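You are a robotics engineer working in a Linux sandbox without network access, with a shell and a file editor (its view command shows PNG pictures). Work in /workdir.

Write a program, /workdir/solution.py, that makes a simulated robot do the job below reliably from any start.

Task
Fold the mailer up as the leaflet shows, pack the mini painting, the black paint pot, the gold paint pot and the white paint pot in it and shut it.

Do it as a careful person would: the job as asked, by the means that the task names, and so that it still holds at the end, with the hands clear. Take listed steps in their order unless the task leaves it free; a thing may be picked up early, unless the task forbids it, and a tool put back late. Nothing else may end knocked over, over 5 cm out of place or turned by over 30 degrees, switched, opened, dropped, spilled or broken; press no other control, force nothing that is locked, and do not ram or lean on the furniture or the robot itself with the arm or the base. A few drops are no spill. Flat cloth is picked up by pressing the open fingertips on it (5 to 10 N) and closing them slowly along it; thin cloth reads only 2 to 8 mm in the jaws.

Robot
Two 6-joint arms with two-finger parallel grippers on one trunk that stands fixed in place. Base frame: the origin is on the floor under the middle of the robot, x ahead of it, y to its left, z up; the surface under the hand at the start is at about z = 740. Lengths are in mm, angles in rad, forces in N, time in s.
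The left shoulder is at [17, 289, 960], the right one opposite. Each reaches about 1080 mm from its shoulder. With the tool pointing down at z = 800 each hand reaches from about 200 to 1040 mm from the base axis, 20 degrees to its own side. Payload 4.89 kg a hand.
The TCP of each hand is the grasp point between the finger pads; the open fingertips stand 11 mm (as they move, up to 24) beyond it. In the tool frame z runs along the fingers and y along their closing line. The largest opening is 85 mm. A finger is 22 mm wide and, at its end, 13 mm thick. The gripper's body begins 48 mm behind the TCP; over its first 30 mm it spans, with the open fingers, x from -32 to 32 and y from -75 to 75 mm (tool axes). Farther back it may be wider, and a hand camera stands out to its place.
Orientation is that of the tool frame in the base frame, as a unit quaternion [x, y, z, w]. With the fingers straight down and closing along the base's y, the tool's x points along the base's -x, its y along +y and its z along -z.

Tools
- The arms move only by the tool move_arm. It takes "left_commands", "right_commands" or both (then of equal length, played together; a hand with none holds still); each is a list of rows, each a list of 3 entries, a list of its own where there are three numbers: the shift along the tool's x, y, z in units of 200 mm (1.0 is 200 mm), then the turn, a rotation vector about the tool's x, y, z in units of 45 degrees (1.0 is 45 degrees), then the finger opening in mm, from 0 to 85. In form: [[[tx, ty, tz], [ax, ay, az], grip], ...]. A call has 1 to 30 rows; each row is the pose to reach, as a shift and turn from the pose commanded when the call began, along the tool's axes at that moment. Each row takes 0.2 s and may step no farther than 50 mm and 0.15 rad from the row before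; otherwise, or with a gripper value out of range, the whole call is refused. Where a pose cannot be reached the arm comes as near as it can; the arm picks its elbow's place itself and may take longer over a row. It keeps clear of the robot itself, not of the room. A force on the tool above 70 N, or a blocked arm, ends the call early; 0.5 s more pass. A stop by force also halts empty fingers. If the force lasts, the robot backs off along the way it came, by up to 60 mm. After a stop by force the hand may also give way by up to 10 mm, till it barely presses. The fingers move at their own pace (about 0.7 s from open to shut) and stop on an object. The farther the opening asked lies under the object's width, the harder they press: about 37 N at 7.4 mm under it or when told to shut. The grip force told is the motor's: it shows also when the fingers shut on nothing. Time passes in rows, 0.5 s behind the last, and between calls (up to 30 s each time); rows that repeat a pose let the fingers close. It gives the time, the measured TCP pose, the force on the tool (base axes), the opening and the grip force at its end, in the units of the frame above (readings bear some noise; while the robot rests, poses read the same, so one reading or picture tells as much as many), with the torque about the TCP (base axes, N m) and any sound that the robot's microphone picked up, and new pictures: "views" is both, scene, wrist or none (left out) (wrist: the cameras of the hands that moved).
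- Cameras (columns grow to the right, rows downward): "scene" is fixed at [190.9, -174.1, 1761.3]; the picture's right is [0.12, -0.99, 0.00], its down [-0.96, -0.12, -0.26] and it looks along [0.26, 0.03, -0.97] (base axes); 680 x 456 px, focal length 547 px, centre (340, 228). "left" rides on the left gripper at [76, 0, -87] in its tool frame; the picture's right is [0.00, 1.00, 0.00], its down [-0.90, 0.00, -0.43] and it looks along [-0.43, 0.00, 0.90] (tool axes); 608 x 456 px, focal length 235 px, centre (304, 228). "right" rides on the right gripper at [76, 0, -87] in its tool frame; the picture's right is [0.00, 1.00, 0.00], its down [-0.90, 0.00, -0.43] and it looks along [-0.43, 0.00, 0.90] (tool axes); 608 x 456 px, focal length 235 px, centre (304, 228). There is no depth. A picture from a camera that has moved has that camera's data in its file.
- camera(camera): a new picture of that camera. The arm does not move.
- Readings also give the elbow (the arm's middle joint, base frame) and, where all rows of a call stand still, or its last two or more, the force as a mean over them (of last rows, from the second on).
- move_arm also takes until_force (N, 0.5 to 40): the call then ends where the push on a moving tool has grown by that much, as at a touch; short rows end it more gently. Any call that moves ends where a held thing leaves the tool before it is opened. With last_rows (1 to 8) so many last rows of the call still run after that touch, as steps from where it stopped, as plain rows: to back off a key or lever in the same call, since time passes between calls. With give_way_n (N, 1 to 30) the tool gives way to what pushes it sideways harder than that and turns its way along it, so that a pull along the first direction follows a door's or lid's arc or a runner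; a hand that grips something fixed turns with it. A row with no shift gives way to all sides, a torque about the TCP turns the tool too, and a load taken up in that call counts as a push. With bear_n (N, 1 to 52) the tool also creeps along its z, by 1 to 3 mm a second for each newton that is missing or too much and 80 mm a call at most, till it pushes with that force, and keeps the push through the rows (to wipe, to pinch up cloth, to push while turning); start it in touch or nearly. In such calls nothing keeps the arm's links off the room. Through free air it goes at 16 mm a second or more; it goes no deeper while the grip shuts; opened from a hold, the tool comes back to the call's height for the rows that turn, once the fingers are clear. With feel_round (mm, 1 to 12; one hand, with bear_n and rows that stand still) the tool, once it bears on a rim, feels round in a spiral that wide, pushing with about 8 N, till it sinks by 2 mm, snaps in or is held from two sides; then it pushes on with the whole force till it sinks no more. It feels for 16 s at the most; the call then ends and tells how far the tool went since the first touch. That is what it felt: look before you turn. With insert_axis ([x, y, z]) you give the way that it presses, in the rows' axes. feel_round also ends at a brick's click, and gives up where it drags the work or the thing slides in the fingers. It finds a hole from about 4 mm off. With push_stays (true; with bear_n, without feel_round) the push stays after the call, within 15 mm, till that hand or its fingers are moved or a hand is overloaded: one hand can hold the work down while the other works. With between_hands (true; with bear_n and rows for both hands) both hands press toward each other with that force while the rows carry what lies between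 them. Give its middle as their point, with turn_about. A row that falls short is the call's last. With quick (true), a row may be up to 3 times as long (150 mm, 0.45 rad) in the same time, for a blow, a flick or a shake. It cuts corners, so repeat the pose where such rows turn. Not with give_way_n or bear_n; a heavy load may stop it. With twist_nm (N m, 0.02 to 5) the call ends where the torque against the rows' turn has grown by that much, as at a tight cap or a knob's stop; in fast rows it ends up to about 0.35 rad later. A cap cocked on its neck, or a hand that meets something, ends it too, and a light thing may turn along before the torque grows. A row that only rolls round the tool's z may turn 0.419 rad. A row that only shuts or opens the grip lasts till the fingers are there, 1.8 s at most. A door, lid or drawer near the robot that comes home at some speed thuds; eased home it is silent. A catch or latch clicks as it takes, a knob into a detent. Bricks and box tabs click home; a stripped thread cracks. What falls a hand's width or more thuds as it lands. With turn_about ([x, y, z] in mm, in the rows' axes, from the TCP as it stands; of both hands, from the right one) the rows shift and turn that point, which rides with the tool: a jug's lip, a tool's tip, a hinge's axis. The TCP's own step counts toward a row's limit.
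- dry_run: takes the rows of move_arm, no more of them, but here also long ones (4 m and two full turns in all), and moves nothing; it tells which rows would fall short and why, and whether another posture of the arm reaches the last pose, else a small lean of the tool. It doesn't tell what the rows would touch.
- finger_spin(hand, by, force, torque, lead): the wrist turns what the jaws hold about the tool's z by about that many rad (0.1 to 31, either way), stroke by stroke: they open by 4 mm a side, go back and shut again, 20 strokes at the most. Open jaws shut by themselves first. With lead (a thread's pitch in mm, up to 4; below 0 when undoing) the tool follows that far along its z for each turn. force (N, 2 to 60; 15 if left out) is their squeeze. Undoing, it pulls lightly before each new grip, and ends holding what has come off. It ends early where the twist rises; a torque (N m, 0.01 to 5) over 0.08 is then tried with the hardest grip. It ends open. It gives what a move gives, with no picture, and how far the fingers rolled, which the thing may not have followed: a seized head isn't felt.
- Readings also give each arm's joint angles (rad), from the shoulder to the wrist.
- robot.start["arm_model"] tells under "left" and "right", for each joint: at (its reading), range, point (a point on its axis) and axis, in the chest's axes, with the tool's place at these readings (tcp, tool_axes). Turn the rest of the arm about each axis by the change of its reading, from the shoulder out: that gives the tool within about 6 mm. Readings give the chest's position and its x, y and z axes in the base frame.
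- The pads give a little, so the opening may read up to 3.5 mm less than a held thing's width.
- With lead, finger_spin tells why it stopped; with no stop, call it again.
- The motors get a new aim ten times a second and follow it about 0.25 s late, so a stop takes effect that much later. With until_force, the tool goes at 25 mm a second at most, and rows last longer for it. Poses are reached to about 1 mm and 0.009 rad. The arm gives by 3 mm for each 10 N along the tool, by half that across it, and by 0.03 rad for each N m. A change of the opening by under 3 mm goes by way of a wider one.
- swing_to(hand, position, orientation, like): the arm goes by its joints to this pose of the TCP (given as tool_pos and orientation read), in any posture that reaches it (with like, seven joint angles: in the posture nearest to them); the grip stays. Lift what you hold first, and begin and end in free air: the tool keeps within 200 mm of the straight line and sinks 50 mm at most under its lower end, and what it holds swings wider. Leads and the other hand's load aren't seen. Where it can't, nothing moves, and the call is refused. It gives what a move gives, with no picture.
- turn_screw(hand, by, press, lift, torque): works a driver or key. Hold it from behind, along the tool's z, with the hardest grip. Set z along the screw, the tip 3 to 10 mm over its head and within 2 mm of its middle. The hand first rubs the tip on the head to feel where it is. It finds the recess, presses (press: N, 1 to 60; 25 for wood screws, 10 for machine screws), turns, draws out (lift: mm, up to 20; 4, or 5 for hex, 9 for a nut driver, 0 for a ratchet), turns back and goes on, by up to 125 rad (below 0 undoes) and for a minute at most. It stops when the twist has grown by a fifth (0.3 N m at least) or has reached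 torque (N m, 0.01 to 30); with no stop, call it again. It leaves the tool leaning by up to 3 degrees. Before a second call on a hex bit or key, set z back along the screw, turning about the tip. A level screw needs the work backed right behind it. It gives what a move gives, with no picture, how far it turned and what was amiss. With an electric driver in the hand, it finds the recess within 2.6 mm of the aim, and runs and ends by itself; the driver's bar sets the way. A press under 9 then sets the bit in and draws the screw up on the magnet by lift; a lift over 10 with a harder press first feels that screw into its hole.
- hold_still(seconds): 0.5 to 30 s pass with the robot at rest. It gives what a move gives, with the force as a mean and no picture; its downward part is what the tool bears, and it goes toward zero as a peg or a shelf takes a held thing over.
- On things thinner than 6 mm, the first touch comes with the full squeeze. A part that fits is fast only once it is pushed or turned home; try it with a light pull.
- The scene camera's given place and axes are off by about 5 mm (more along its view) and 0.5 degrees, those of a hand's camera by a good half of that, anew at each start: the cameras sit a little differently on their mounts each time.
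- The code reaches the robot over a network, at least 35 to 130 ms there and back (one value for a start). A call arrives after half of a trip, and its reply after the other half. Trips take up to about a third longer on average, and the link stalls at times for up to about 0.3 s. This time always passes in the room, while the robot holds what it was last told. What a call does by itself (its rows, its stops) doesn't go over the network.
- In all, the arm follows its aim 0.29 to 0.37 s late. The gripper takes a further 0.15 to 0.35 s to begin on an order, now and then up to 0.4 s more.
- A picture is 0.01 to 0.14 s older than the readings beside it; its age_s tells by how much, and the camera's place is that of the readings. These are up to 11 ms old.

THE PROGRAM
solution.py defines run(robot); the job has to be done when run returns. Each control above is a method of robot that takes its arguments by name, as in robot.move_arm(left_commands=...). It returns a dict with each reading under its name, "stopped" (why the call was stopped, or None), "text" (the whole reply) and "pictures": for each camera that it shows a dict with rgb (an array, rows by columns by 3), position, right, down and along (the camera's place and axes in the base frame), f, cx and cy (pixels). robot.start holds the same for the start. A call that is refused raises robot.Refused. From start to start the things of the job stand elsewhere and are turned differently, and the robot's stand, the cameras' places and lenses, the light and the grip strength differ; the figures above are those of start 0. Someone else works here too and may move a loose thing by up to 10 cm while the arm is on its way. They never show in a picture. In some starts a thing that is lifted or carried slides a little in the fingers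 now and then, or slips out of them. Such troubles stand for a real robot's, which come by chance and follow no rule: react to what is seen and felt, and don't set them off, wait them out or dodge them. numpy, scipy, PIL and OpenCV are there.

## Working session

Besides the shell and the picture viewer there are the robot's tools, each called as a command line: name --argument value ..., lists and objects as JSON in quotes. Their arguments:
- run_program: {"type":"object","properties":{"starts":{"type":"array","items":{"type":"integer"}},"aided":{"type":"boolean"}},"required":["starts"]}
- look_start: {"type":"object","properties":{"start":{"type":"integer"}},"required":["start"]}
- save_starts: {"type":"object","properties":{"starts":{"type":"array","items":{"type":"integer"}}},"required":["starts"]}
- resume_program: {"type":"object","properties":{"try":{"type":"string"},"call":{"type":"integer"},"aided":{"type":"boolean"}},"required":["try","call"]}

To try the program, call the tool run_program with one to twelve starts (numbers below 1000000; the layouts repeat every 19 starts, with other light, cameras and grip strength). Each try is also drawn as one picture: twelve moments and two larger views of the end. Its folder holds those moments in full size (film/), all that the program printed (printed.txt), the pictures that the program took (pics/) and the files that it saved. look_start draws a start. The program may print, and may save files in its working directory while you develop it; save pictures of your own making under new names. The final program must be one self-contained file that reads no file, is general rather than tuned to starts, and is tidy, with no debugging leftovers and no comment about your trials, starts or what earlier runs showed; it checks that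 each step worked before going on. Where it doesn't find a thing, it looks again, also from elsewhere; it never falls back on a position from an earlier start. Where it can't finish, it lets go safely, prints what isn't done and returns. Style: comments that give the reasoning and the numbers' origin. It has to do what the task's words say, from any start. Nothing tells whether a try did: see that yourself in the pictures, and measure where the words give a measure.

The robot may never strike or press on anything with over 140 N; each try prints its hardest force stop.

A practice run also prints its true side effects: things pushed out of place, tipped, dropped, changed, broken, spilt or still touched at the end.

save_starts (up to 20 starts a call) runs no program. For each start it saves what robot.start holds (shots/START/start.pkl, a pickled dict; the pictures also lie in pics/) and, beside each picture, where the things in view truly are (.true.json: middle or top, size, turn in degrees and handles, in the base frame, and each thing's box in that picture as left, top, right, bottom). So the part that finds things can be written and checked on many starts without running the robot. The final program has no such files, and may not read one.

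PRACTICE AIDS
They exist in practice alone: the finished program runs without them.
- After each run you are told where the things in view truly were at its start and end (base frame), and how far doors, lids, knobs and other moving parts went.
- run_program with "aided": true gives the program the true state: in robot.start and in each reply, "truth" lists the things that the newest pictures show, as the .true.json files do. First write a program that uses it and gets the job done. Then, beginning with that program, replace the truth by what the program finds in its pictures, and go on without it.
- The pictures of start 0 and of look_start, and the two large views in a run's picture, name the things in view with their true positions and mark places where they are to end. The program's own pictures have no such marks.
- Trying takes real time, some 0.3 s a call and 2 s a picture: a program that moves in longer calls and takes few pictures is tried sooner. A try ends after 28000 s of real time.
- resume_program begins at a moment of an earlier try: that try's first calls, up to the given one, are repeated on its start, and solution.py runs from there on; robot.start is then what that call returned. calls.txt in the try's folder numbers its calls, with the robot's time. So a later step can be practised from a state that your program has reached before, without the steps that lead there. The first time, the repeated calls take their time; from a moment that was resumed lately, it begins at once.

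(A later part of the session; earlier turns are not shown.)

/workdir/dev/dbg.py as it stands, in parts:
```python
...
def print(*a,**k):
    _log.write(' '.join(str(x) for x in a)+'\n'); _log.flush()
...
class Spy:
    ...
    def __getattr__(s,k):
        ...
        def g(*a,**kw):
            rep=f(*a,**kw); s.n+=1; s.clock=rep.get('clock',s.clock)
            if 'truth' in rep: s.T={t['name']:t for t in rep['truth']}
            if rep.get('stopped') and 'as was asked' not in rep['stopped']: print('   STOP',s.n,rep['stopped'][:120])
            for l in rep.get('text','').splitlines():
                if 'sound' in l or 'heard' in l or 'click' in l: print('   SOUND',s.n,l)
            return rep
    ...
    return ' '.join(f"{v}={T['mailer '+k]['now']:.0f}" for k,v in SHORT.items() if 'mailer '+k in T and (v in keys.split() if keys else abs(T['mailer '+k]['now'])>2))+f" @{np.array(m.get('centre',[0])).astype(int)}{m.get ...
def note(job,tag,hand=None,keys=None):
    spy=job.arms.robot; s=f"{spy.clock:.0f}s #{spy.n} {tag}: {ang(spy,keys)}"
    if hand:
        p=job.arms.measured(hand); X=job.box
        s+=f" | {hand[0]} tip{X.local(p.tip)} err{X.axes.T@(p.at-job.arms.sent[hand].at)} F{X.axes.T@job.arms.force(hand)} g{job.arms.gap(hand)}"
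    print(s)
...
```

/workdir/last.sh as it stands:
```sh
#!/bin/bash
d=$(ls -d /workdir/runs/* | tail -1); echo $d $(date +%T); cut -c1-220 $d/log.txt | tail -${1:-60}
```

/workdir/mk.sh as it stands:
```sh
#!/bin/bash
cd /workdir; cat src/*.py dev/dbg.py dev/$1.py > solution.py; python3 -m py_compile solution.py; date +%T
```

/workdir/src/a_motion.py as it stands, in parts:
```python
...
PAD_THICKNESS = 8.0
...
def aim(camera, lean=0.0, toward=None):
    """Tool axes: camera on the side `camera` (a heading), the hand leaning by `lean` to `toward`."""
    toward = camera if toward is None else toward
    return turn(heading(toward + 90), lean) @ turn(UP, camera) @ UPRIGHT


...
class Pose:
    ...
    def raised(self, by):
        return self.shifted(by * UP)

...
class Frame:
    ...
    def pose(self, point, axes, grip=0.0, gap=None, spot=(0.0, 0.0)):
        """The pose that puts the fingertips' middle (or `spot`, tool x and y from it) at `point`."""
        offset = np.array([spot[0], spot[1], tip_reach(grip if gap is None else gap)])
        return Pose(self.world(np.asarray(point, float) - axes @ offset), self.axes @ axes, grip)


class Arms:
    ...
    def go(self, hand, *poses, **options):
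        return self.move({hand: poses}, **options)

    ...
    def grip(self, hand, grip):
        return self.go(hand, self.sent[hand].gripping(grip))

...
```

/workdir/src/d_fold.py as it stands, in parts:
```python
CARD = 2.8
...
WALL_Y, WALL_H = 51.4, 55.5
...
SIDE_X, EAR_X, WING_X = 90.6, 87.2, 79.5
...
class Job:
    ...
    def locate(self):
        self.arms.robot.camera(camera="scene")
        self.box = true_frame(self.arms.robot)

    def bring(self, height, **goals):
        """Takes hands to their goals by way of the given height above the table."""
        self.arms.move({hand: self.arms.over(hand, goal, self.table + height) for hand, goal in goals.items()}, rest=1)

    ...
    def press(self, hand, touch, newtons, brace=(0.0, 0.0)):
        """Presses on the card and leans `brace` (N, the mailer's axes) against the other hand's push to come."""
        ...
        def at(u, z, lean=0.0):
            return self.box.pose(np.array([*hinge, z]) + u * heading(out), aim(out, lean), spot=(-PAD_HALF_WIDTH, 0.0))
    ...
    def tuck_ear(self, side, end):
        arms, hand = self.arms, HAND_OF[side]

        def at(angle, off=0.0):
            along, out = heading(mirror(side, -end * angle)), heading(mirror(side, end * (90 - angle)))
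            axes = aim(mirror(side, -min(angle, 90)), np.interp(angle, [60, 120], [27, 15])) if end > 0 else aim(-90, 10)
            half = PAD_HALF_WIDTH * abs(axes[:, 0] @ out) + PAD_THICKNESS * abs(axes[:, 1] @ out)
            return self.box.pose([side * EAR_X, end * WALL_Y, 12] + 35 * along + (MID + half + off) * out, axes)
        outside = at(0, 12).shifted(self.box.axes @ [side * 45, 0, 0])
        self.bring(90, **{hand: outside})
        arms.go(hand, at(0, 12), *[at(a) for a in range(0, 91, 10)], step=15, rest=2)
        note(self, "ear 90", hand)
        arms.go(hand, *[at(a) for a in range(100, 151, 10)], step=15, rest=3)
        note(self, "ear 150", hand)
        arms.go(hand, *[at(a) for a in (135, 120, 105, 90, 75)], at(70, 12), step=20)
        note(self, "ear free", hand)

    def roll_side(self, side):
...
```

```bash
cd /workdir; ./last.sh 60; d=$(ls -d runs/*|tail -1); python3 -c "
import cv2,numpy as np
I=[cv2.imread('$d/%s.png'%n) for n in ('a0','a24','a50','l')]
cv2.imwrite('tmp/v.png',np.vstack([np.hstack(I[:2]),np.hstack(I[2:])]))"
```

```text
/workdir/runs/021_start13 10:35:00
160s #3 0: F=83 rfe=-0 ro=0 rt=-0 @[499 309 741]-90.0 t0 | r tip[122.9 -75.3  11. ] err[ 0.7  0.2 -1. ] F[-0.7  0.5  0.1] g0.1
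161s #4 0: F=83 rfe=4 ro=0 rt=-0 @[499 309 741]-90.0 t0 | r tip[123.5 -62.9  10.7] err[ 1.3  0.6 -1.3] F[-0.  -0.4 -0.5] g0.1
162s #5 8: F=83 rfe=12 ro=0 rt=-0 @[499 309 741]-90.0 t0 | r tip[124.  -58.9  11. ] err[ 0.3  0.6 -1. ] F[-0.6 -1.7  0.1] g0.1
164s #6 16: F=85 rfe=18 ro=0 rt=-0 @[499 309 741]-90.0 t0 | r tip[125.3 -55.2  11.4] err[ 0.6 -0.1 -0.6] F[-1.1 -1.7 -0.8] g0.1
165s #7 24: F=89 rfe=26 ro=0 rt=-0 @[499 309 741]-90.0 t0 | r tip[124.9 -49.8  10.9] err[-0.2  0.6 -1.1] F[ 0.  -1.8  0.4] g0.1
166s #9 32: F=94 rfe=31 ro=0 rt=-0 @[499 309 741]-90.0 t0 | r tip[124.9 -45.3   9.8] err[ 0.2  0.  -2.2] F[ 1.4 -2.   0.2] g0.1
168s #10 40: F=96 rfe=32 ro=-0 rt=0 @[501 309 742]-89.0 t0 | r tip[125.  -40.8  10.1] err[ 1.4 -0.6 -1.9] F[ 1.3 -4.7  0.8] g0.1
169s #11 50: F=97 rfe=32 ro=-2 rt=1 @[504 311 742]-87.0 t0 | r tip[124.  -33.9  10.6] err[ 3.3 -0.1 -1.4] F[ 7.8 -4.8  2.2] g0.1
```

View /workdir/tmp/v.png

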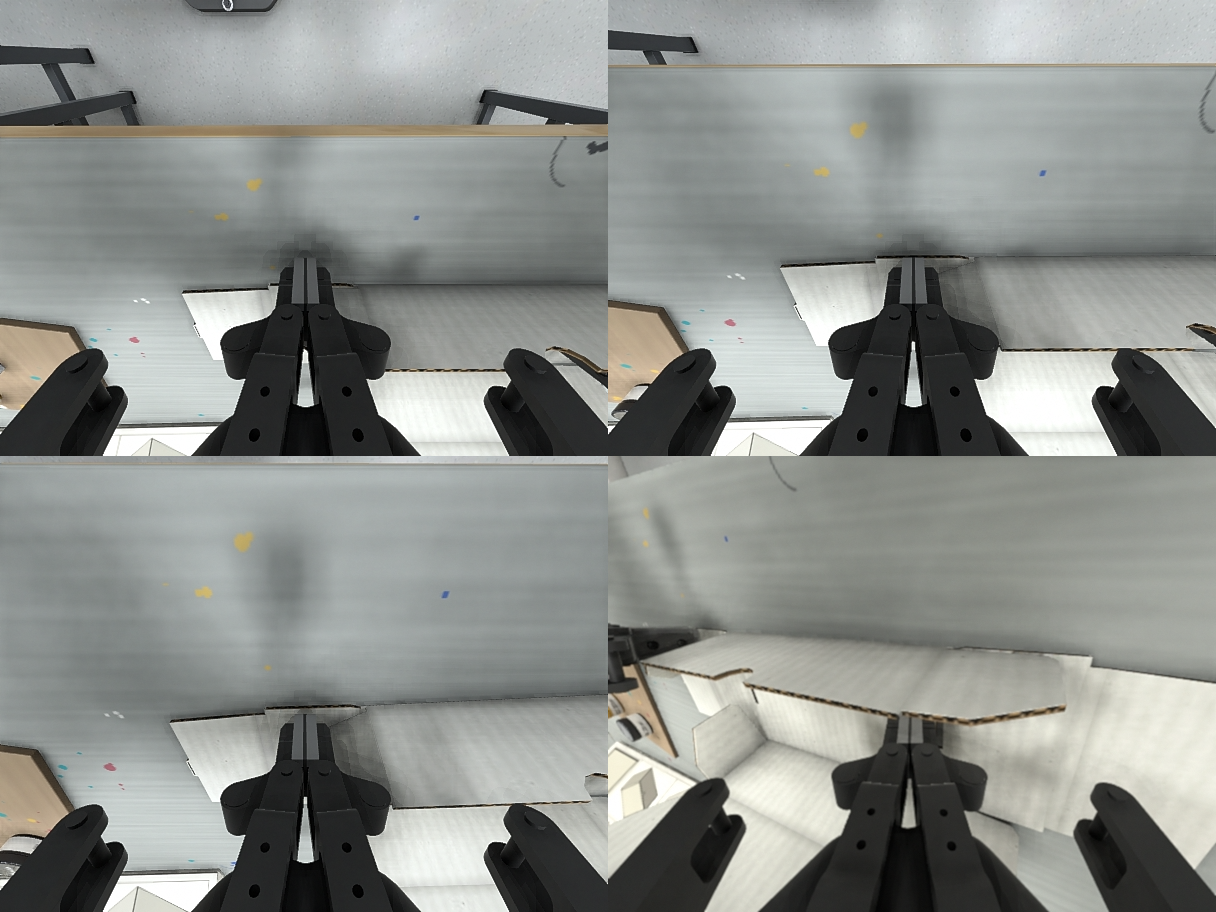

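```bash
cd /workdir; python3 - <<'E'
s=open('src/d_fold.py').read()
s=s.replace("[side * EAR_X, end * WALL_Y, 12] + 35","[side * EAR_X, end * WALL_Y, np.interp(angle, [0, 70], [10, 22])] + 35")
s=s.replace('''        arms.go(hand, at(0, 12), *[at(a) for a in range(0, 91, 10)], step=15, rest=2)
''','''        arms.go(hand, at(0, 12), *[at(a) for a in range(0, 41, 10)], step=15)
        note(self, "ear 40", hand)
        arms.go(hand, *[at(a) for a in range(50, 91, 10)], step=15)
''')
open('src/d_fold.py','w').write(s)
s=open('dev/dbg.py').read()
s=s.replace("def note(job,tag,hand=None,keys=None):\n","KEYS=[None]\ndef note(job,tag,hand=None,keys=None):\n    keys=keys or KEYS[0]\n")
s+='''
def refresh(job):
    """all cameras, so that the truth lists as many parts as can be seen"""
    spy=job.arms.robot; T={}
    for c in ('left','right','scene'):
        spy.camera(camera=c); T.update(spy.T)
    spy.T=T
'''
open('dev/dbg.py','w').write(s)
E
cat > dev/m3.py <<'E'
def run(robot):
    spy=Spy(robot); job=Job(spy); arms=job.arms
    job.locate(); arms.sent['right'].grip=0
    KEYS[0]='F B rfe rbe ro rt ri'
    try:
        spy.camera(camera='left')
        job.tuck_ear(1,-1); refresh(job); note(job,'ears'); spy.camera(camera='right')
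        job.roll_side(1); refresh(job); note(job,'rolled')
        arms.grip('right',40); arms.go('right',arms.sent['right'].raised(80),job.box.pose([100,-70,100],aim(-90,25),70),rest=2); refresh(job)
        note(job,'end')
    except Trouble as e: print('TROUBLE',e)
E
./mk.sh m3
```

```text
10:35:23
```

resume_program --try "020_start13" --call 65 --aided true

```text
start 13: the program ran to its end; ended at 209 s after 30 calls; force stops 1, the hardest at 70 N; side effects: mailer is still touched; mailer right front ear is still touched; picture: runs/022_start13/film.png
truly, at the start (base frame, mm): mailer middle [538.0, 237.0, 741.0], turned -95.0 degrees; mini painting middle [524.0, -117.0, 754.0], turned 170.0 degrees; mailer inside top [542.0, 237.0, 743.0], turned -95.0 degrees; black paint pot middle [631.0, -82.0, 758.0], turned 158.0 degrees; gold paint pot middle [612.0, -157.0, 758.0], turned 167.0 degrees; white paint pot middle [593.0, -233.0, 758.0], turned 176.0 degrees; mailer left back ear middle [625.0, 340.0, 741.0], turned to 0.0 degrees (shut 90.0, open 0.0); mailer left outer wall middle [548.0, 355.0, 741.0], turned to -0.0 degrees (shut 90.0, open 0.0); mailer left wall top middle [551.0, 386.0, 741.0], turned to -0.0 degrees (shut 90.0, open 0.0); mailer left inner wall middle [553.0, 416.0, 741.0], turned to -0.0 degrees (shut 90.0, open 0.0); mailer left lid wing middle [703.0, 322.0, 741.0], turned to 0.0 degrees (shut 90.0, open 0.0); mailer back wall middle [617.0, 230.0, 741.0], turned to -0.0 degrees (shut 90.0, open 0.0); mailer left front ear middle [470.0, 353.0, 741.0], turned to -0.0 degrees (shut 90.0, open 0.0); mailer lid middle [694.0, 223.0, 741.0], turned to -0.0 degrees (shut 90.0, open 0.0); mailer front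 wall middle [460.0, 244.0, 741.0], turned to 0.0 degrees (shut 90.0, open 0.0); mailer tuck flap middle [767.0, 217.0, 741.0], turned to -0.0 degrees (shut 90.0, open 0.0)
truly, at the end (base frame, mm): mailer middle [518.0, 334.0, 741.0], turned -71.0 degrees; mini painting middle [524.0, -117.0, 754.0], turned 170.0 degrees; mailer inside top [521.0, 335.0, 743.0], turned -71.0 degrees; black paint pot middle [631.0, -82.0, 758.0], turned 158.0 degrees; gold paint pot middle [612.0, -157.0, 758.0], turned 167.0 degrees; white paint pot middle [593.0, -233.0, 758.0], turned 176.0 degrees; mailer right front ear middle [501.0, 226.0, 774.0], turned to 64.5 degrees (shut 90.0, open 0.0); mailer left outer wall middle [479.0, 446.0, 742.0], turned to 0.9 degrees (shut 90.0, open 0.0); mailer left front ear middle [419.0, 416.0, 762.0], turned to -0.4 degrees (shut 90.0, open 0.0); mailer right outer wall middle [556.0, 222.0, 742.0], turned to 0.5 degrees (shut 90.0, open 0.0); mailer front wall middle [454.0, 312.0, 763.0], turned to 53.8 degrees (shut 90.0, open 0.0); mailer back wall middle [571.0, 352.0, 769.0], turned to 79.5 degrees (shut 90.0, open 0.0); mailer left back ear middle [538.0, 457.0, 767.0], turned to -6.4 degrees (shut 90.0, open 0.0); mailer right wall top middle [566.0, 193.0, 742.0], turned to 1.0 degrees (shut 90.0, open 0.0); mailer right back ear middle [580.0, 258.0, 771.0], turned to 77.3 degrees (shut 90.0, open 0.0); mailer left wall top middle [469.0, 475.0, 742.0], turned to 0.8 degrees (shut 90.0, open 0.0)
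truly, parts that move: mailer left back ear turns from 90 (shut) to 0 (open) degrees: 0 at the start, -6.4 to 0 on the way, -6.4 at the end; mailer left outer wall turns from 90 (shut) to 0 (open) degrees: -0 at the start, -0 to 1.9 on the way, 0.9 at the end; mailer left wall top turns from 90 (shut) to 0 (open) degrees: -0 at the start, -0 to 1.2 on the way, 0.8 at the end; mailer left inner wall turns from 90 (shut) to 0 (open) degrees: -0 at the start, -0 to -0 on the way, -0 at the end; mailer left lid wing turns from 90 (shut) to 0 (open) degrees: 0 at the start, -1.4 to 0 on the way, -1.4 at the end; mailer back wall turns from 90 (shut) to 0 (open) degrees: -0 at the start, -0 to 80.3 on the way, 79.5 at the end; mailer left front ear turns from 90 (shut) to 0 (open) degrees: -0 at the start, -0.5 to -0 on the way, -0.4 at the end; mailer lid turns from 90 (shut) to 0 (open) degrees: -0 at the start, -0 to 4.8 on the way, 4.8 at the end
```

```bash
cd /workdir; ./last.sh 60
```

```text
/workdir/runs/022_start13 10:38:02
163s #4 ear 40: F=96 rfe=33 rbe=78 ro=-1 rt=1 ri=0 @[500 309 742]-89.0 t0 | r tip[124.8 -41.7  15.9] err[ 1.3 -1.4 -0.9] F[ 0.9 -3.1 -1.1] g0.1
164s #5 ear 90: F=98 B=80 rfe=41 rbe=77 ro=-4 rt=3 @[515 319 743]-79.0 t1 | r tip[103.1 -15.4  20. ] err[ 6.2  1.  -1.9] F[17.9 -2.5  2.3] g0.1
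167s #6 ear 150: F=94 B=80 rfe=56 rbe=77 ro=-2 rt=1 @[515 344 742]-78.0 t0 | r tip[ 73.6 -19.8  18.9] err[ 8.7  1.3 -3.1] F[27.2  0.5 -0.8] g0.1
169s #7 ear free: F=83 B=80 rfe=27 ro=-0 rt=1 ri=1 @[517 344 741]-77.0 t0 | r tip[123.3 -27.6  21.3] err[ 1.1 -0.7 -0.7] F[ 0.5 -0.2  1.2] g0.1
169s #10 ears: F=83 B=80 rfe=27 ro=-0 rt=1 ri=1 @[517 344 741]-77.0 t0
175s #13 down: F=83 B=80 ri=1 @[517 343 741]-77.0 t0 | r tip[224.2 -27.   -0.4] err[0.1 0.9 1. ] F[ 1.9 -1.8 10. ] g0.1
177s #14 edge 0.0: F=83 B=80 rt=1 ri=1 @[517 343 741]-77.0 t0 | r tip[212.7 -27.4  -0.5] err[0.5 0.5 0.9] F[4.7 0.3 7.4] g0.1
178s #15 edge -1.5: F=83 B=80 rt=1 ri=1 @[517 343 741]-77.0 t0 | r tip[211.6 -27.7  -0.4] err[0.9 0.2 1. ] F[4.3 0.7 7.2] g0.1
179s #16 edge -3.2: F=83 B=80 rt=1 ri=1 @[517 343 741]-77.0 t0 | r tip[209.3 -27.5  -0.6] err[0.3 0.4 0.8] F[ 4.2 -0.3  7.5] g0.1
180s #17 edge -5.0: F=83 B=80 rt=1 ri=1 @[517 343 741]-77.0 t0 | r tip[208.3 -27.1  -0.4] err[1.1 0.8 1. ] F[ 4.5 -0.6  7.5] g0.1
182s #18 edge -6.6: F=83 B=80 rt=1 ri=1 @[517 343 741]-77.0 t0 | r tip[206.8 -27.1  -0.3] err[1.2 0.7 1.1] F[4. 1. 7.] g0.1
184s #19 lifted: F=83 B=80 rfe=27 @[517 342 741]-77.0 t0 | r tip[175.1 -26.5  75. ] err[ 1.1  1.4 -1.8] F[ 0.3 -0.3 -0.8] g0.1
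187s #20 let go: F=83 B=80 ri=1 @[516 342 741]-77.0 t0 | r tip[211.6 -27.7  15.6] err[ 1.   0.2 -2.1] F[ 0.6 -0.7 -0.2] g0.1
191s #21 side up: F=83 B=80 rfe=27 @[516 342 741]-77.0 t0 | r tip[103.4 -27.1  97.8] err[ 0.5  0.9 -2.1] F[-0.2  0.3  0.1] g0.1
192s #22 side free: F=83 B=80 rbe=77 @[516 342 741]-77.0 t0 | r tip[216.7 -27.5  82.9] err[ 0.7  0.5 -2.1] F[0.6 0.1 0.3] g0.1
196s #23 pusher: F=83 B=80 ri=1 @[516 342 741]-77.0 t0 | r tip[240.6 -13.   47.5] err[ 1.   0.9 -2.5] F[ 1.2 -0.4 -0.3] g43.2
199s #24 pushed up: F=83 B=80 rfe=27 @[516 342 741]-77.0 t0 | r tip[121.1 -14.   97.2] err[-0.4 -0.1 -3.4] F[-0.1  0.2  0. ] g43.2
202s #25 pushed over: F=84 B=80 rfe=27 rbe=77 ro=0 rt=1 @[516 342 741]-77.0 t0 | r tip[ 72.6 -13.6  57.4] err[ 0.   0.3 -1.6] F[ 0.7 -0.3  3. ] g43.2
204s #26 pushed down 1: F=79 B=80 rfe=38 rbe=77 ro=0 rt=1 @[516 341 741]-77.0 t0 | r tip[69.  -7.5 39.7] err[-3.4  0.6  1.4] F[-12.2  -4.   22. ] g45.4
206s #27 pushed down 2: F=76 B=80 rfe=44 rbe=77 ro=0 rt=1 @[516 341 741]-77.0 t0 | r tip[68.3 -3.3 22.4] err[-4.1 -0.2  1.6] F[-10.7  -3.1   6.3] g48.0
207s #28 pinch: F=67 B=80 rfe=54 rbe=77 ro=1 rt=1 @[516 339 741]-76.0 t0 | r tip[71.2 -4.7 20.7] err[-5.7 -1.7  3.5] F[-14.8  -3.2   8. ] g42.0
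208s #29 pinch: F=63 B=80 rfe=55 rbe=77 ro=1 rt=1 @[516 337 741]-74.0 t0 | r tip[76.1 -5.  20.7] err[-6.3 -1.7  3.1] F[-17.8  -3.2   5.6] g40.0
   STOP 30 stopped in row 3 (left hand): the force on the tool passed its limit at 70 N (the readings are from after the stop); the
TROUBLE stopped in row 3 (left hand): the force on the tool passed its limit at 70 N (the readings are from after the stop); the commanded pose is now the measured one
```

```bash
cd /workdir; python3 - <<'E'
s=open('src/d_fold.py').read()
s=s.replace("np.interp(angle, [0, 70], [10, 22])] + 35","np.interp(angle, [0, 70], [10, 16])] + 36")
s=s.replace('''        arms.go(hand, at(0, 12), *[at(a) for a in range(0, 41, 10)], step=15)
        note(self, "ear 40", hand)
''','''        arms.go(hand, at(0, 12), *[at(a) for a in range(0, 21, 10)], step=15)
        note(self, "ear 20", hand)
        arms.go(hand, *[at(a) for a in range(30, 41, 10)], step=15)
        note(self, "ear 40", hand)
''')
open('src/d_fold.py','w').write(s)
s=open('dev/dbg.py').read()
s=s.replace("if 'truth' in rep: s.T={t['name']:t for t in rep['truth']}","if 'truth' in rep: s.T={t['name']:t for t in rep['truth']}")
open('dev/dbg.py','w').write(s)
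E
cat > dev/m3.py <<'E'
def run(robot):
    spy=Spy(robot); job=Job(spy); arms=job.arms
    job.locate(); arms.sent['right'].grip=0
    KEYS[0]='F B Lid rfe rbe ro rt ri'
    try:
        job.bring(110,left=job.box.pose([-62, -WALL_Y - 1.5, 22], aim(180), 40, gap=CARD)); arms.grip('left',0)
        job.tuck_ear(1,1)
        job.tuck_ear(1,-1); refresh(job); note(job,'ears')
        arms.grip('left',30)
        touch=job.box.pose([-58,-8,CARD],aim(-90,24,180),0,spot=(0,-PAD_THICKNESS))
        job.bring(80,left=touch.raised(15))
        job.press('left',touch,25,(4,0))
        job.locate()
        job.roll_side(1); refresh(job); note(job,'rolled')
        arms.grip('right',40); arms.go('right',arms.sent['right'].raised(80),job.box.pose([100,-70,100],aim(-90,25),70),rest=2); refresh(job)
        note(job,'end')
    except Trouble as e: print('TROUBLE',e)
E
./mk.sh m3
```

```text
10:39:07
```

resume_program --try "019_start13" --call 54 --aided true

```text
start 13: the program ran to its end; ended at 219 s after 49 calls; force stops 0; side effects: mailer is still touched; picture: runs/023_start13/film.png
truly, at the start (base frame, mm): mailer middle [538.0, 237.0, 741.0], turned -95.0 degrees; mini painting middle [524.0, -117.0, 754.0], turned 170.0 degrees; mailer inside top [542.0, 237.0, 743.0], turned -95.0 degrees; black paint pot middle [631.0, -82.0, 758.0], turned 158.0 degrees; gold paint pot middle [612.0, -157.0, 758.0], turned 167.0 degrees; white paint pot middle [593.0, -233.0, 758.0], turned 176.0 degrees; mailer left back ear middle [625.0, 340.0, 741.0], turned to 0.0 degrees (shut 90.0, open 0.0); mailer left outer wall middle [548.0, 355.0, 741.0], turned to -0.0 degrees (shut 90.0, open 0.0); mailer left wall top middle [551.0, 386.0, 741.0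], turned to -0.0 degrees (shut 90.0, open 0.0); mailer left inner wall middle [553.0, 416.0, 741.0], turned to -0.0 degrees (shut 90.0, open 0.0); mailer left lid wing middle [703.0, 322.0, 741.0], turned to 0.0 degrees (shut 90.0, open 0.0); mailer back wall middle [617.0, 230.0, 741.0], turned to -0.0 degrees (shut 90.0, open 0.0); mailer left front ear middle [470.0, 353.0, 741.0], turned to -0.0 degrees (shut 90.0, open 0.0); mailer lid middle [694.0, 223.0, 741.0], turned to -0.0 degrees (shut 90.0, open 0.0); mailer front wall middle [460.0, 244.0, 741.0], turned to 0.0 degrees (shut 90.0, open 0.0); mailer tuck flap middle [767.0, 217.0, 741.0], turned to -0.0 degrees (shut 90.0, open 0.0)
truly, at the end (base frame, mm): mailer middle [510.0, 322.0, 741.0], turned -78.0 degrees; mini painting middle [524.0, -117.0, 754.0], turned 170.0 degrees; mailer inside top [514.0, 323.0, 743.0], turned -78.0 degrees; black paint pot middle [631.0, -82.0, 758.0], turned 158.0 degrees; gold paint pot middle [612.0, -157.0, 758.0], turned 167.0 degrees; white paint pot middle [593.0, -233.0, 758.0], turned 176.0 degrees; mailer left outer wall middle [485.0, 438.0, 742.0], turned to 0.6 degrees (shut 90.0, open 0.0); mailer left front ear middle [430.0, 417.0, 767.0], turned to -0.4 degrees (shut 90.0, open 0.0); mailer left back ear middle [546.0, 442.0, 766.0], turned to -6.4 degrees (shut 90.0, open 0.0); mailer front wall middle [453.0, 310.0, 768.0], turned to 75.4 degrees (shut 90.0, open 0.0); mailer left wall top middle [478.0, 468.0, 742.0], turned to 1.1 degrees (shut 90.0, open 0.0); mailer back wall middle [567.0, 334.0, 768.0], turned to 75.8 degrees (shut 90.0, open 0.0); mailer right front ear middle [481.0, 204.0, 768.0], turned to 10.8 degrees (shut 90.0,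 open 0.0); mailer left inner wall middle [472.0, 497.0, 743.0], turned to -0.0 degrees (shut 90.0, open 0.0); mailer left lid wing middle [561.0, 435.0, 845.0], turned to 0.6 degrees (shut 90.0, open 0.0); mailer lid middle [582.0, 338.0, 844.0], turned to 4.3 degrees (shut 90.0, open 0.0)
truly, parts that move: mailer left back ear turns from 90 (shut) to 0 (open) degrees: 0 at the start, -6.4 to 0 on the way, -6.4 at the end; mailer left outer wall turns from 90 (shut) to 0 (open) degrees: -0 at the start, -0 to 1 on the way, 0.6 at the end; mailer left wall top turns from 90 (shut) to 0 (open) degrees: -0 at the start, -0 to 1.2 on the way, 1.1 at the end; mailer left inner wall turns from 90 (shut) to 0 (open) degrees: -0 at the start, -0 to -0 on the way, -0 at the end; mailer left lid wing turns from 90 (shut) to 0 (open) degrees: 0 at the start, 0 to 0.7 on the way, 0.6 at the end; mailer back wall turns from 90 (shut) to 0 (open) degrees: -0 at the start, -0 to 83.8 on the way, 75.8 at the end; mailer left front ear turns from 90 (shut) to 0 (open) degrees: -0 at the start, -0.4 to -0 on the way, -0.4 at the end; mailer lid turns from 90 (shut) to 0 (open) degrees: -0 at the start, -0 to 5 on the way, 4.3 at the end
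```

```bash
cd /workdir; ./last.sh 60
```

```text
/workdir/runs/023_start13 10:43:11
146s #5 ear 20: F=90 rfe=-0 rbe=21 ro=0 rt=-0 ri=-0 @[494 309 742]-90.0 t1 | r tip[124.2  48.7  12.3] err[0.3 0.9 0.4] F[4.6 1.5 0.3] g0.1
148s #6 ear 40: F=90 rfe=-0 rbe=43 ro=0 rt=-0 ri=-0 @[494 308 742]-90.0 t0 | r tip[121.   36.5  14. ] err[0.4 1.1 0.6] F[ 1.8  1.2 -0.5] g0.1
151s #7 ear 90: F=90 B=84 rfe=-0 rbe=99 ro=0 rt=-0 ri=-0 @[494 309 742]-90.0 t0 | r tip[96.9 16.9 16.4] err[0.3 1.5 0.4] F[ 1.3 -0.   1.6] g0.1
153s #8 ear 150: F=90 B=79 Lid=5 rfe=-0 rbe=154 ro=0 rt=-0 @[495 309 742]-90.0 t0 | r tip[63.  22.7 17.9] err[-0.3  1.9  1.9] F[ 0.3 -0.4  0.2] g0.1
155s #9 ear free: F=90 rfe=-0 rbe=77 ro=0 rt=-0 ri=-0 @[494 309 742]-90.0 t0 | r tip[118.1  25.8  17.9] err[-1.3  0.9  1.9] F[-0.1 -1.1  0. ] g0.1
160s #11 ear 20: F=90 rfe=26 rbe=77 ro=0 rt=-0 ri=-0 @[496 309 742]-89.0 t0 | r tip[125.1 -52.2  12.5] err[-0.7  0.3  0.8] F[ 0.1 -2.  -0.5] g0.1
161s #12 ear 40: F=89 rfe=27 rbe=77 ro=0 rt=-0 ri=-0 @[500 313 742]-86.0 t1 | r tip[123.9 -40.6  13.8] err[-0.4 -1.   0.4] F[ 3.1 -6.  -0.6] g0.1
163s #13 ear 90: F=89 rfe=22 rbe=77 ro=0 rt=-0 ri=-0 @[512 329 742]-73.0 t1 | r tip[ 98.4 -15.7  16.1] err[ 1.8 -0.3  0.2] F[ 8.2 -6.  -0.8] g0.1
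165s #14 ear 150: F=89 B=77 rfe=11 rbe=77 ro=0 rt=-0 @[515 333 742]-70.0 t0 | r tip[ 65.6 -22.   16.1] err[ 2.1 -1.3  0.2] F[ 8.8 -5.2  0.8] g0.1
167s #15 ear free: F=90 rfe=21 rbe=77 ro=0 rt=-0 ri=-0 @[506 320 742]-80.0 t0 | r tip[120.8 -26.4  16.1] err[-1.7 -0.4  0.2] F[ 0.1 -5.8 -0.4] g0.1
167s #18 ears: F=90 B=76 rfe=21 rbe=77 ro=0 rt=-0 ri=-0 @[506 320 742]-80.0 t0
175s #21 press: F=83 B=76 rfe=11 ro=0 rt=-0 ri=-0 @[510 322 741]-78.0 t0 | l tip[-64.5  -8.6   2.9] err[ 0.8 -0.6 10.7] F[ 2.8 -6.  35.1] g0.0
176s #22 press: F=83 B=76 rfe=11 ro=0 rt=-0 ri=-0 @[510 322 741]-78.0 t0 | l tip[-64.5  -8.6   3.1] err[-1.4  1.3  7.9] F[-1.3  1.2 27.1] g0.0
183s #25 down: F=83 B=76 rfe=11 ro=0 rt=-0 ri=-0 @[510 322 741]-78.0 t0 | r tip[224.6 -27.5  -0.2] err[0.3 0.5 1.2] F[ 1.8 -1.1  4.5] g0.1
184s #26 edge 0.0: F=83 B=76 rfe=11 ro=0 rt=0 ri=-0 @[510 322 741]-78.0 t0 | r tip[216.6 -27.7  -0.1] err[4.1 0.2 1.3] F[13.  -0.8  1.8] g0.1
186s #27 edge 2.3: F=83 B=76 rfe=11 ro=0 rt=0 ri=-0 @[510 322 741]-78.0 t0 | r tip[216.6 -27.7  -0.2] err[1.9 0.3 1.2] F[ 6.3 -2.3  3. ] g0.1
187s #28 edge 1.5: F=83 B=76 rfe=11 ro=0 rt=0 ri=-0 @[510 322 741]-78.0 t0 | r tip[216.5 -27.6  -0.2] err[2.6 0.3 1.2] F[ 9.2 -1.2  3.2] g0.1
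189s #29 lifted: F=75 B=76 rfe=11 rt=-1 ri=-0 @[510 322 741]-78.0 t0 | r tip[185.4 -27.3  77.1] err[1.3 0.7 0.3] F[ 0.5  1.2 -0.6] g0.1
191s #30 let go: F=75 B=76 rfe=11 ro=1 rt=-1 ri=-0 @[510 322 741]-78.0 t0 | r tip[222.1 -27.8  18.2] err[1.3 0.3 0.5] F[-0.6 -0.2  0. ] g0.1
195s #31 side up: F=75 B=76 rfe=11 rbe=77 @[510 322 741]-78.0 t0 | r tip[103.  -27.4 101.9] err[0.2 0.7 2. ] F[-0.5 -0.1  0.1] g0.1
197s #32 side free: F=75 B=76 rt=-1 ri=-0 @[510 322 741]-78.0 t0 | r tip[212.8 -24.8  84.9] err[-3.3  3.2 -0.1] F[ 0.   0.2 -0.3] g0.1
200s #33 pusher: F=75 B=76 rt=-1 ri=-0 @[510 322 741]-78.0 t0 | r tip[240.7 -13.1  50.7] err[1.  1.  0.6] F[-1.8  0.1  0. ] g43.5
203s #34 pushed up: F=75 B=76 rfe=11 rbe=77 @[510 322 741]-78.0 t0 | r tip[118.5 -12.3 102. ] err[-2.9  1.7  1.3] F[-0.2  0.   0. ] g43.5
206s #35 pushed over: F=75 B=76 rfe=11 rbe=77 ro=1 @[510 322 741]-78.0 t0 | r tip[ 71.8 -13.5  60.2] err[-0.8  0.5  1.1] F[-0.2  0.2 -0.1] g43.5
208s #36 pushed down 1: F=75 B=76 rfe=11 rbe=77 ro=1 rt=-1 @[510 322 741]-78.0 t0 | r tip[72.6 -7.6 39.4] err[0.2 0.5 1.3] F[-0.1  0.1 -0.1] g43.5
209s #37 pushed down 2: F=75 B=76 rfe=11 rbe=77 ro=1 rt=-1 @[510 322 741]-78.0 t0 | r tip[72.  -4.1 21.6] err[-0.4 -1.   1.5] F[-0.  -0.  -0.3] g43.5
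210s #38 pinch: F=75 B=76 rfe=11 rbe=77 ro=1 rt=-1 @[510 322 741]-78.0 t0 | r tip[76.  -3.3 17.4] err[-0.9 -0.3  1.3] F[-0.2 -0.1  0.2] g32.7
212s #39 pinch: F=75 B=76 rfe=11 rbe=77 ro=1 rt=-1 @[510 322 741]-78.0 t0 | r tip[81.9 -3.  18.3] err[-0.5  0.1  2.2] F[ 0.2 -0.2 -0. ] g21.7
213s #40 pinch: F=75 B=76 rfe=11 rbe=77 ro=1 rt=-1 @[510 322 741]-78.0 t0 | r tip[87.6 -2.6 16.6] err[-0.3  0.4  0.6] F[0.1 0.2 0.1] g10.4
215s #41 pinched: F=75 B=76 rfe=11 rbe=77 ro=1 rt=-1 @[510 322 741]-78.0 t0 | r tip[86.7 -2.7 15.1] err[-0.4  0.3  0.8] F[-0.   0.  -0.2] g0.0
215s #44 rolled: F=75 B=76 rfe=11 rbe=77 ro=1 rt=-1 @[510 322 741]-78.0 t0
218s #49 end: F=75 B=76 Lid=4 rfe=11 @[510 322 741]-78.0 t0
```

```bash
cd /workdir; python3 - <<'E'
s=open('src/d_fold.py').read()
s=s.replace("np.interp(angle, [0, 70], [10, 16])] + 36","11 if end > 0 else 25] + 35")
s=s.replace("np.interp(angle, [60, 120], [27, 15])","np.interp(angle, [60, 120], [27, 22])")
open('src/d_fold.py','w').write(s)
E
./mk.sh m3
```

```text
10:43:55
```

resume_program --try "019_start13" --call 54 --aided true

```text
start 13: the program ran to its end; ended at 218 s after 48 calls; force stops 0; side effects: mailer is still touched; picture: runs/024_start13/film.png
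truly, at the start (base frame, mm): mailer middle [538.0, 237.0, 741.0], turned -95.0 degrees; mini painting middle [524.0, -117.0, 754.0], turned 170.0 degrees; mailer inside top [542.0, 237.0, 743.0], turned -95.0 degrees; black paint pot middle [631.0, -82.0, 758.0], turned 158.0 degrees; gold paint pot middle [612.0, -157.0, 758.0], turned 167.0 degrees; white paint pot middle [593.0, -233.0, 758.0], turned 176.0 degrees; mailer left back ear middle [625.0, 340.0, 741.0], turned to 0.0 degrees (shut 90.0, open 0.0); mailer left outer wall middle [548.0, 355.0, 741.0], turned to -0.0 degrees (shut 90.0, open 0.0); mailer left wall top middle [551.0, 386.0, 741.0], turned to -0.0 degrees (shut 90.0, open 0.0); mailer left inner wall middle [553.0, 416.0, 741.0], turned to -0.0 degrees (shut 90.0, open 0.0); mailer left lid wing middle [703.0, 322.0, 741.0], turned to 0.0 degrees (shut 90.0, open 0.0); mailer back wall middle [617.0, 230.0, 741.0], turned to -0.0 degrees (shut 90.0, open 0.0); mailer left front ear middle [470.0, 353.0, 741.0], turned to -0.0 degrees (shut 90.0, open 0.0); mailer lid middle [694.0, 223.0, 741.0], turned to -0.0 degrees (shut 90.0, open 0.0); mailer front wall middle [460.0, 244.0, 741.0], turned to 0.0 degrees (shut 90.0, open 0.0); mailer tuck flap middle [767.0, 217.0, 741.0], turned to -0.0 degrees (shut 90.0, open 0.0)
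truly, at the end (base frame, mm): mailer middle [491.0, 307.0, 741.0], turned -92.0 degrees; mini painting middle [524.0, -117.0, 754.0], turned 170.0 degrees; mailer inside top [495.0, 307.0, 743.0], turned -92.0 degrees; black paint pot middle [631.0, -82.0, 758.0], turned 158.0 degrees; gold paint pot middle [612.0, -157.0, 758.0], turned 167.0 degrees; white paint pot middle [593.0, -233.0, 758.0], turned 176.0 degrees; mailer left outer wall middle [495.0, 425.0, 742.0], turned to 0.6 degrees (shut 90.0, open 0.0); mailer left front ear middle [441.0, 419.0, 767.0], turned to -0.4 degrees (shut 90.0, open 0.0); mailer left back ear middle [556.0, 414.0, 766.0], turned to -6.4 degrees (shut 90.0, open 0.0); mailer left wall top middle [497.0, 456.0, 742.0], turned to 1.1 degrees (shut 90.0, open 0.0); mailer front wall middle [436.0, 309.0, 769.0], turned to 83.5 degrees (shut 90.0, open 0.0); mailer right front ear middle [453.0, 211.0, 770.0], turned to 62.7 degrees (shut 90.0, open 0.0); mailer back wall middle [550.0, 305.0, 768.0], turned to 75.2 degrees (shut 90.0, open 0.0); mailer left inner wall middle [498.0, 486.0, 743.0], turned to -0.0 degrees (shut 90.0, open 0.0); mailer left lid wing middle [569.0, 403.0, 844.0], turned to 0.6 degrees (shut 90.0, open 0.0); mailer lid middle [566.0, 304.0, 844.0], turned to 4.4 degrees (shut 90.0, open 0.0)
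truly, parts that move: mailer left back ear turns from 90 (shut) to 0 (open) degrees: 0 at the start, -6.4 to 0 on the way, -6.4 at the end; mailer left outer wall turns from 90 (shut) to 0 (open) degrees: -0 at the start, -0 to 1 on the way, 0.6 at the end; mailer left wall top turns from 90 (shut) to 0 (open) degrees: -0 at the start, -0 to 1.2 on the way, 1.1 at the end; mailer left inner wall turns from 90 (shut) to 0 (open) degrees: -0 at the start, -0 to -0 on the way, -0 at the end; mailer left lid wing turns from 90 (shut) to 0 (open) degrees: 0 at the start, 0 to 0.7 on the way, 0.6 at the end; mailer back wall turns from 90 (shut) to 0 (open) degrees: -0 at the start, -0 to 86.9 on the way, 75.2 at the end; mailer left front ear turns from 90 (shut) to 0 (open) degrees: -0 at the start, -0.4 to -0 on the way, -0.4 at the end; mailer lid turns from 90 (shut) to 0 (open) degrees: -0 at the start, -0 to 5 on the way, 4.4 at the end
```

```bash
cd /workdir; ./last.sh 60
```

```text
/workdir/runs/024_start13 10:48:01
147s #5 ear 20: F=90 rfe=-0 rbe=23 ro=0 rt=-0 ri=-0 @[495 310 742]-89.0 t1 | r tip[122.8  49.1  12.4] err[-0.1  0.9  1.2] F[6.2 1.6 1.2] g0.1
148s #6 ear 40: F=90 rfe=-0 rbe=44 ro=0 rt=-0 ri=-0 @[494 308 742]-90.0 t0 | r tip[120.5  36.6  11.9] err[0.4 0.6 0.9] F[1.2 0.3 1.2] g0.1
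151s #7 ear 90: F=90 B=87 rfe=-0 rbe=100 ro=0 rt=-0 ri=-0 @[494 309 742]-90.0 t0 | r tip[97.2 17.5 12.2] err[0.6 1.1 1.3] F[ 1.2 -0.2  0.1] g0.1
153s #8 ear 150: F=90 B=80 Lid=4 rfe=-0 rbe=155 ro=0 rt=-0 @[495 308 742]-90.0 t0 | r tip[63.3 22.8 12.6] err[-0.7  1.2  1.5] F[ 0.4 -0.4  0. ] g0.1
156s #9 ear free: F=90 rfe=-0 rbe=73 ro=0 rt=-0 ri=-0 @[494 308 742]-90.0 t0 | r tip[118.4  26.6  12. ] err[-0.8  0.7  1. ] F[ 0.2  0.4 -0.1] g0.1
160s #11 ear 20: F=90 rfe=26 rbe=73 ro=0 rt=-0 ri=-0 @[496 309 742]-89.0 t0 | r tip[124.  -52.6  25.8] err[-1.   0.4  0.9] F[ 0.4 -2.5 -0.2] g0.1
161s #12 ear 40: F=90 rfe=33 rbe=73 ro=0 rt=-0 ri=-0 @[499 312 742]-87.0 t0 | r tip[123.1 -40.9  26.3] err[-0.5 -0.5  1.4] F[ 2.3 -4.5  2.1] g0.1
163s #13 ear 90: F=90 rfe=102 rbe=73 ro=0 rt=-0 ri=-0 @[494 309 742]-90.0 t0 | r tip[ 96.1 -15.7  25.9] err[-0.5  0.8  1. ] F[ 1.  -0.8 -0.2] g0.1
165s #14 ear 150: F=90 B=79 rfe=150 rbe=73 ro=0 rt=-0 @[494 308 742]-90.0 t0 | r tip[ 64.3 -20.7  25.8] err[0.  0.5 0.9] F[0.4 0.5 0.3] g0.1
167s #15 ear free: F=90 rfe=76 rbe=73 ro=0 rt=-0 ri=-0 @[494 308 742]-90.0 t0 | r tip[121.1 -25.6  25.4] err[-1.1  1.4  0.5] F[-0.3  0.2  1.6] g0.1
167s #18 ears: F=90 rfe=76 rbe=73 ro=0 rt=-0 ri=-0 @[494 308 742]-90.0 t0
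175s #21 press: F=84 rfe=75 rbe=73 ro=0 rt=-0 ri=-0 @[494 308 741]-90.0 t0 | l tip[-65.1  -8.5   3.1] err[ 0.2 -0.6 10.9] F[ 3.5 -4.2 35.7] g0.2
176s #22 press: F=84 rfe=75 rbe=73 ro=0 rt=-0 ri=-0 @[494 308 741]-90.0 t0 | l tip[-65.   -8.5   3.3] err[-2.   0.8  7.9] F[-4.5 -1.8 27.6] g0.2
182s #25 down: F=84 B=79 rt=-0 ri=-0 @[494 308 741]-90.0 t0 | r tip[223.4 -28.   -0.5] err[-0.8  0.   0.9] F[ 0.4 -1.1  5.6] g0.1
184s #26 edge 0.0: F=84 B=79 ro=0 rt=0 ri=-0 @[494 308 741]-90.0 t0 | r tip[216.7 -27.8  -0.1] err[4.1 0.3 1.3] F[14.4  0.1  3.8] g0.1
185s #27 edge 2.9: F=84 B=79 ro=0 rt=0 ri=-0 @[494 308 741]-90.0 t0 | r tip[216.7 -27.9  -0.2] err[1.4 0.2 1.2] F[6.6 0.4 1.6] g0.1
188s #28 lifted: F=84 B=79 rt=-1 ri=-0 @[494 308 741]-90.0 t0 | r tip[185.3 -28.8  78.1] err[-0.  -0.8  1.3] F[ 0.3  0.5 -0.1] g0.1
190s #29 let go: F=84 B=79 rt=-1 ri=-0 @[494 308 741]-90.0 t0 | r tip[221.9 -27.3  19.7] err[-0.2  0.7  2. ] F[0.2 0.  1.3] g0.1
194s #30 side up: F=84 B=79 rfe=75 @[494 308 741]-90.0 t0 | r tip[101.8 -27.3 101.1] err[-1.1  0.8  1.2] F[-0.1 -0.1  0.3] g0.1
195s #31 side free: F=84 B=79 rt=-1 ri=-0 @[494 308 741]-90.0 t0 | r tip[213.6 -27.3  84. ] err[-2.6  0.9 -1. ] F[0.1 0.6 0. ] g0.1
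198s #32 pusher: F=84 B=79 rt=-1 ri=-0 @[494 307 741]-90.0 t0 | r tip[240.  -13.6  51.1] err[0.4 0.4 1. ] F[0.3 0.1 0.7] g43.7
201s #33 pushed up: F=84 B=79 rfe=75 @[494 307 741]-90.0 t0 | r tip[121.7 -13.1 102.7] err[0.3 0.9 2. ] F[-0.2  0.2  0.1] g43.7
204s #34 pushed over: F=84 B=79 rfe=75 rbe=73 ro=2 @[494 307 741]-90.0 t0 | r tip[ 70.2 -13.1  61. ] err[-2.4  1.   1.9] F[ 0.2 -0.2  0. ] g43.7
206s #35 pushed down 1: F=92 B=79 rfe=73 rbe=73 ro=2 @[494 307 741]-90.0 t0 | r tip[71.7 -4.4 43.6] err[-0.9  3.5  5.5] F[1.3 5.1 6.9] g43.7
207s #36 pushed down 2: F=93 B=79 rfe=73 rbe=73 ro=0 @[493 307 741]-90.0 t0 | r tip[71.7 -0.1 36.5] err[-1.1  2.8 16.2] F[ 2.3  1.1 26.9] g45.0
209s #37 pinch: F=93 rfe=73 rbe=73 ro=0 rt=0 @[493 307 741]-90.0 t0 | r tip[76.9  1.  35.7] err[-0.3  3.8 19.5] F[ 4.9  2.  34.2] g33.1
210s #38 pinch: F=93 rfe=73 rbe=73 ro=0 rt=0 @[493 307 741]-90.0 t0 | r tip[81.3  1.5 35.2] err[-1.4  4.4 19.1] F[ 3.9  3.1 33.1] g22.1
211s #39 pinch: F=84 B=75 rfe=66 rbe=66 ro=2 rt=0 @[491 307 741]-92.0 t0 | r tip[87.2 -2.7 17.1] err[-0.9  0.3  1.1] F[ 1.6  3.9 12.8] g9.8
213s #40 pinched: F=84 B=75 rfe=66 rbe=66 ro=2 rt=0 @[491 307 741]-92.0 t0 | r tip[86.7 -2.3 15.5] err[-0.6  0.8  1.2] F[ 0.1 -0.1 -0.5] g0.0
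213s #43 rolled: F=84 B=75 rfe=66 rbe=66 ro=2 rt=0 @[491 307 741]-92.0 t0
217s #48 end: F=84 B=75 Lid=4 rfe=63 @[491 307 741]-92.0 t0
```

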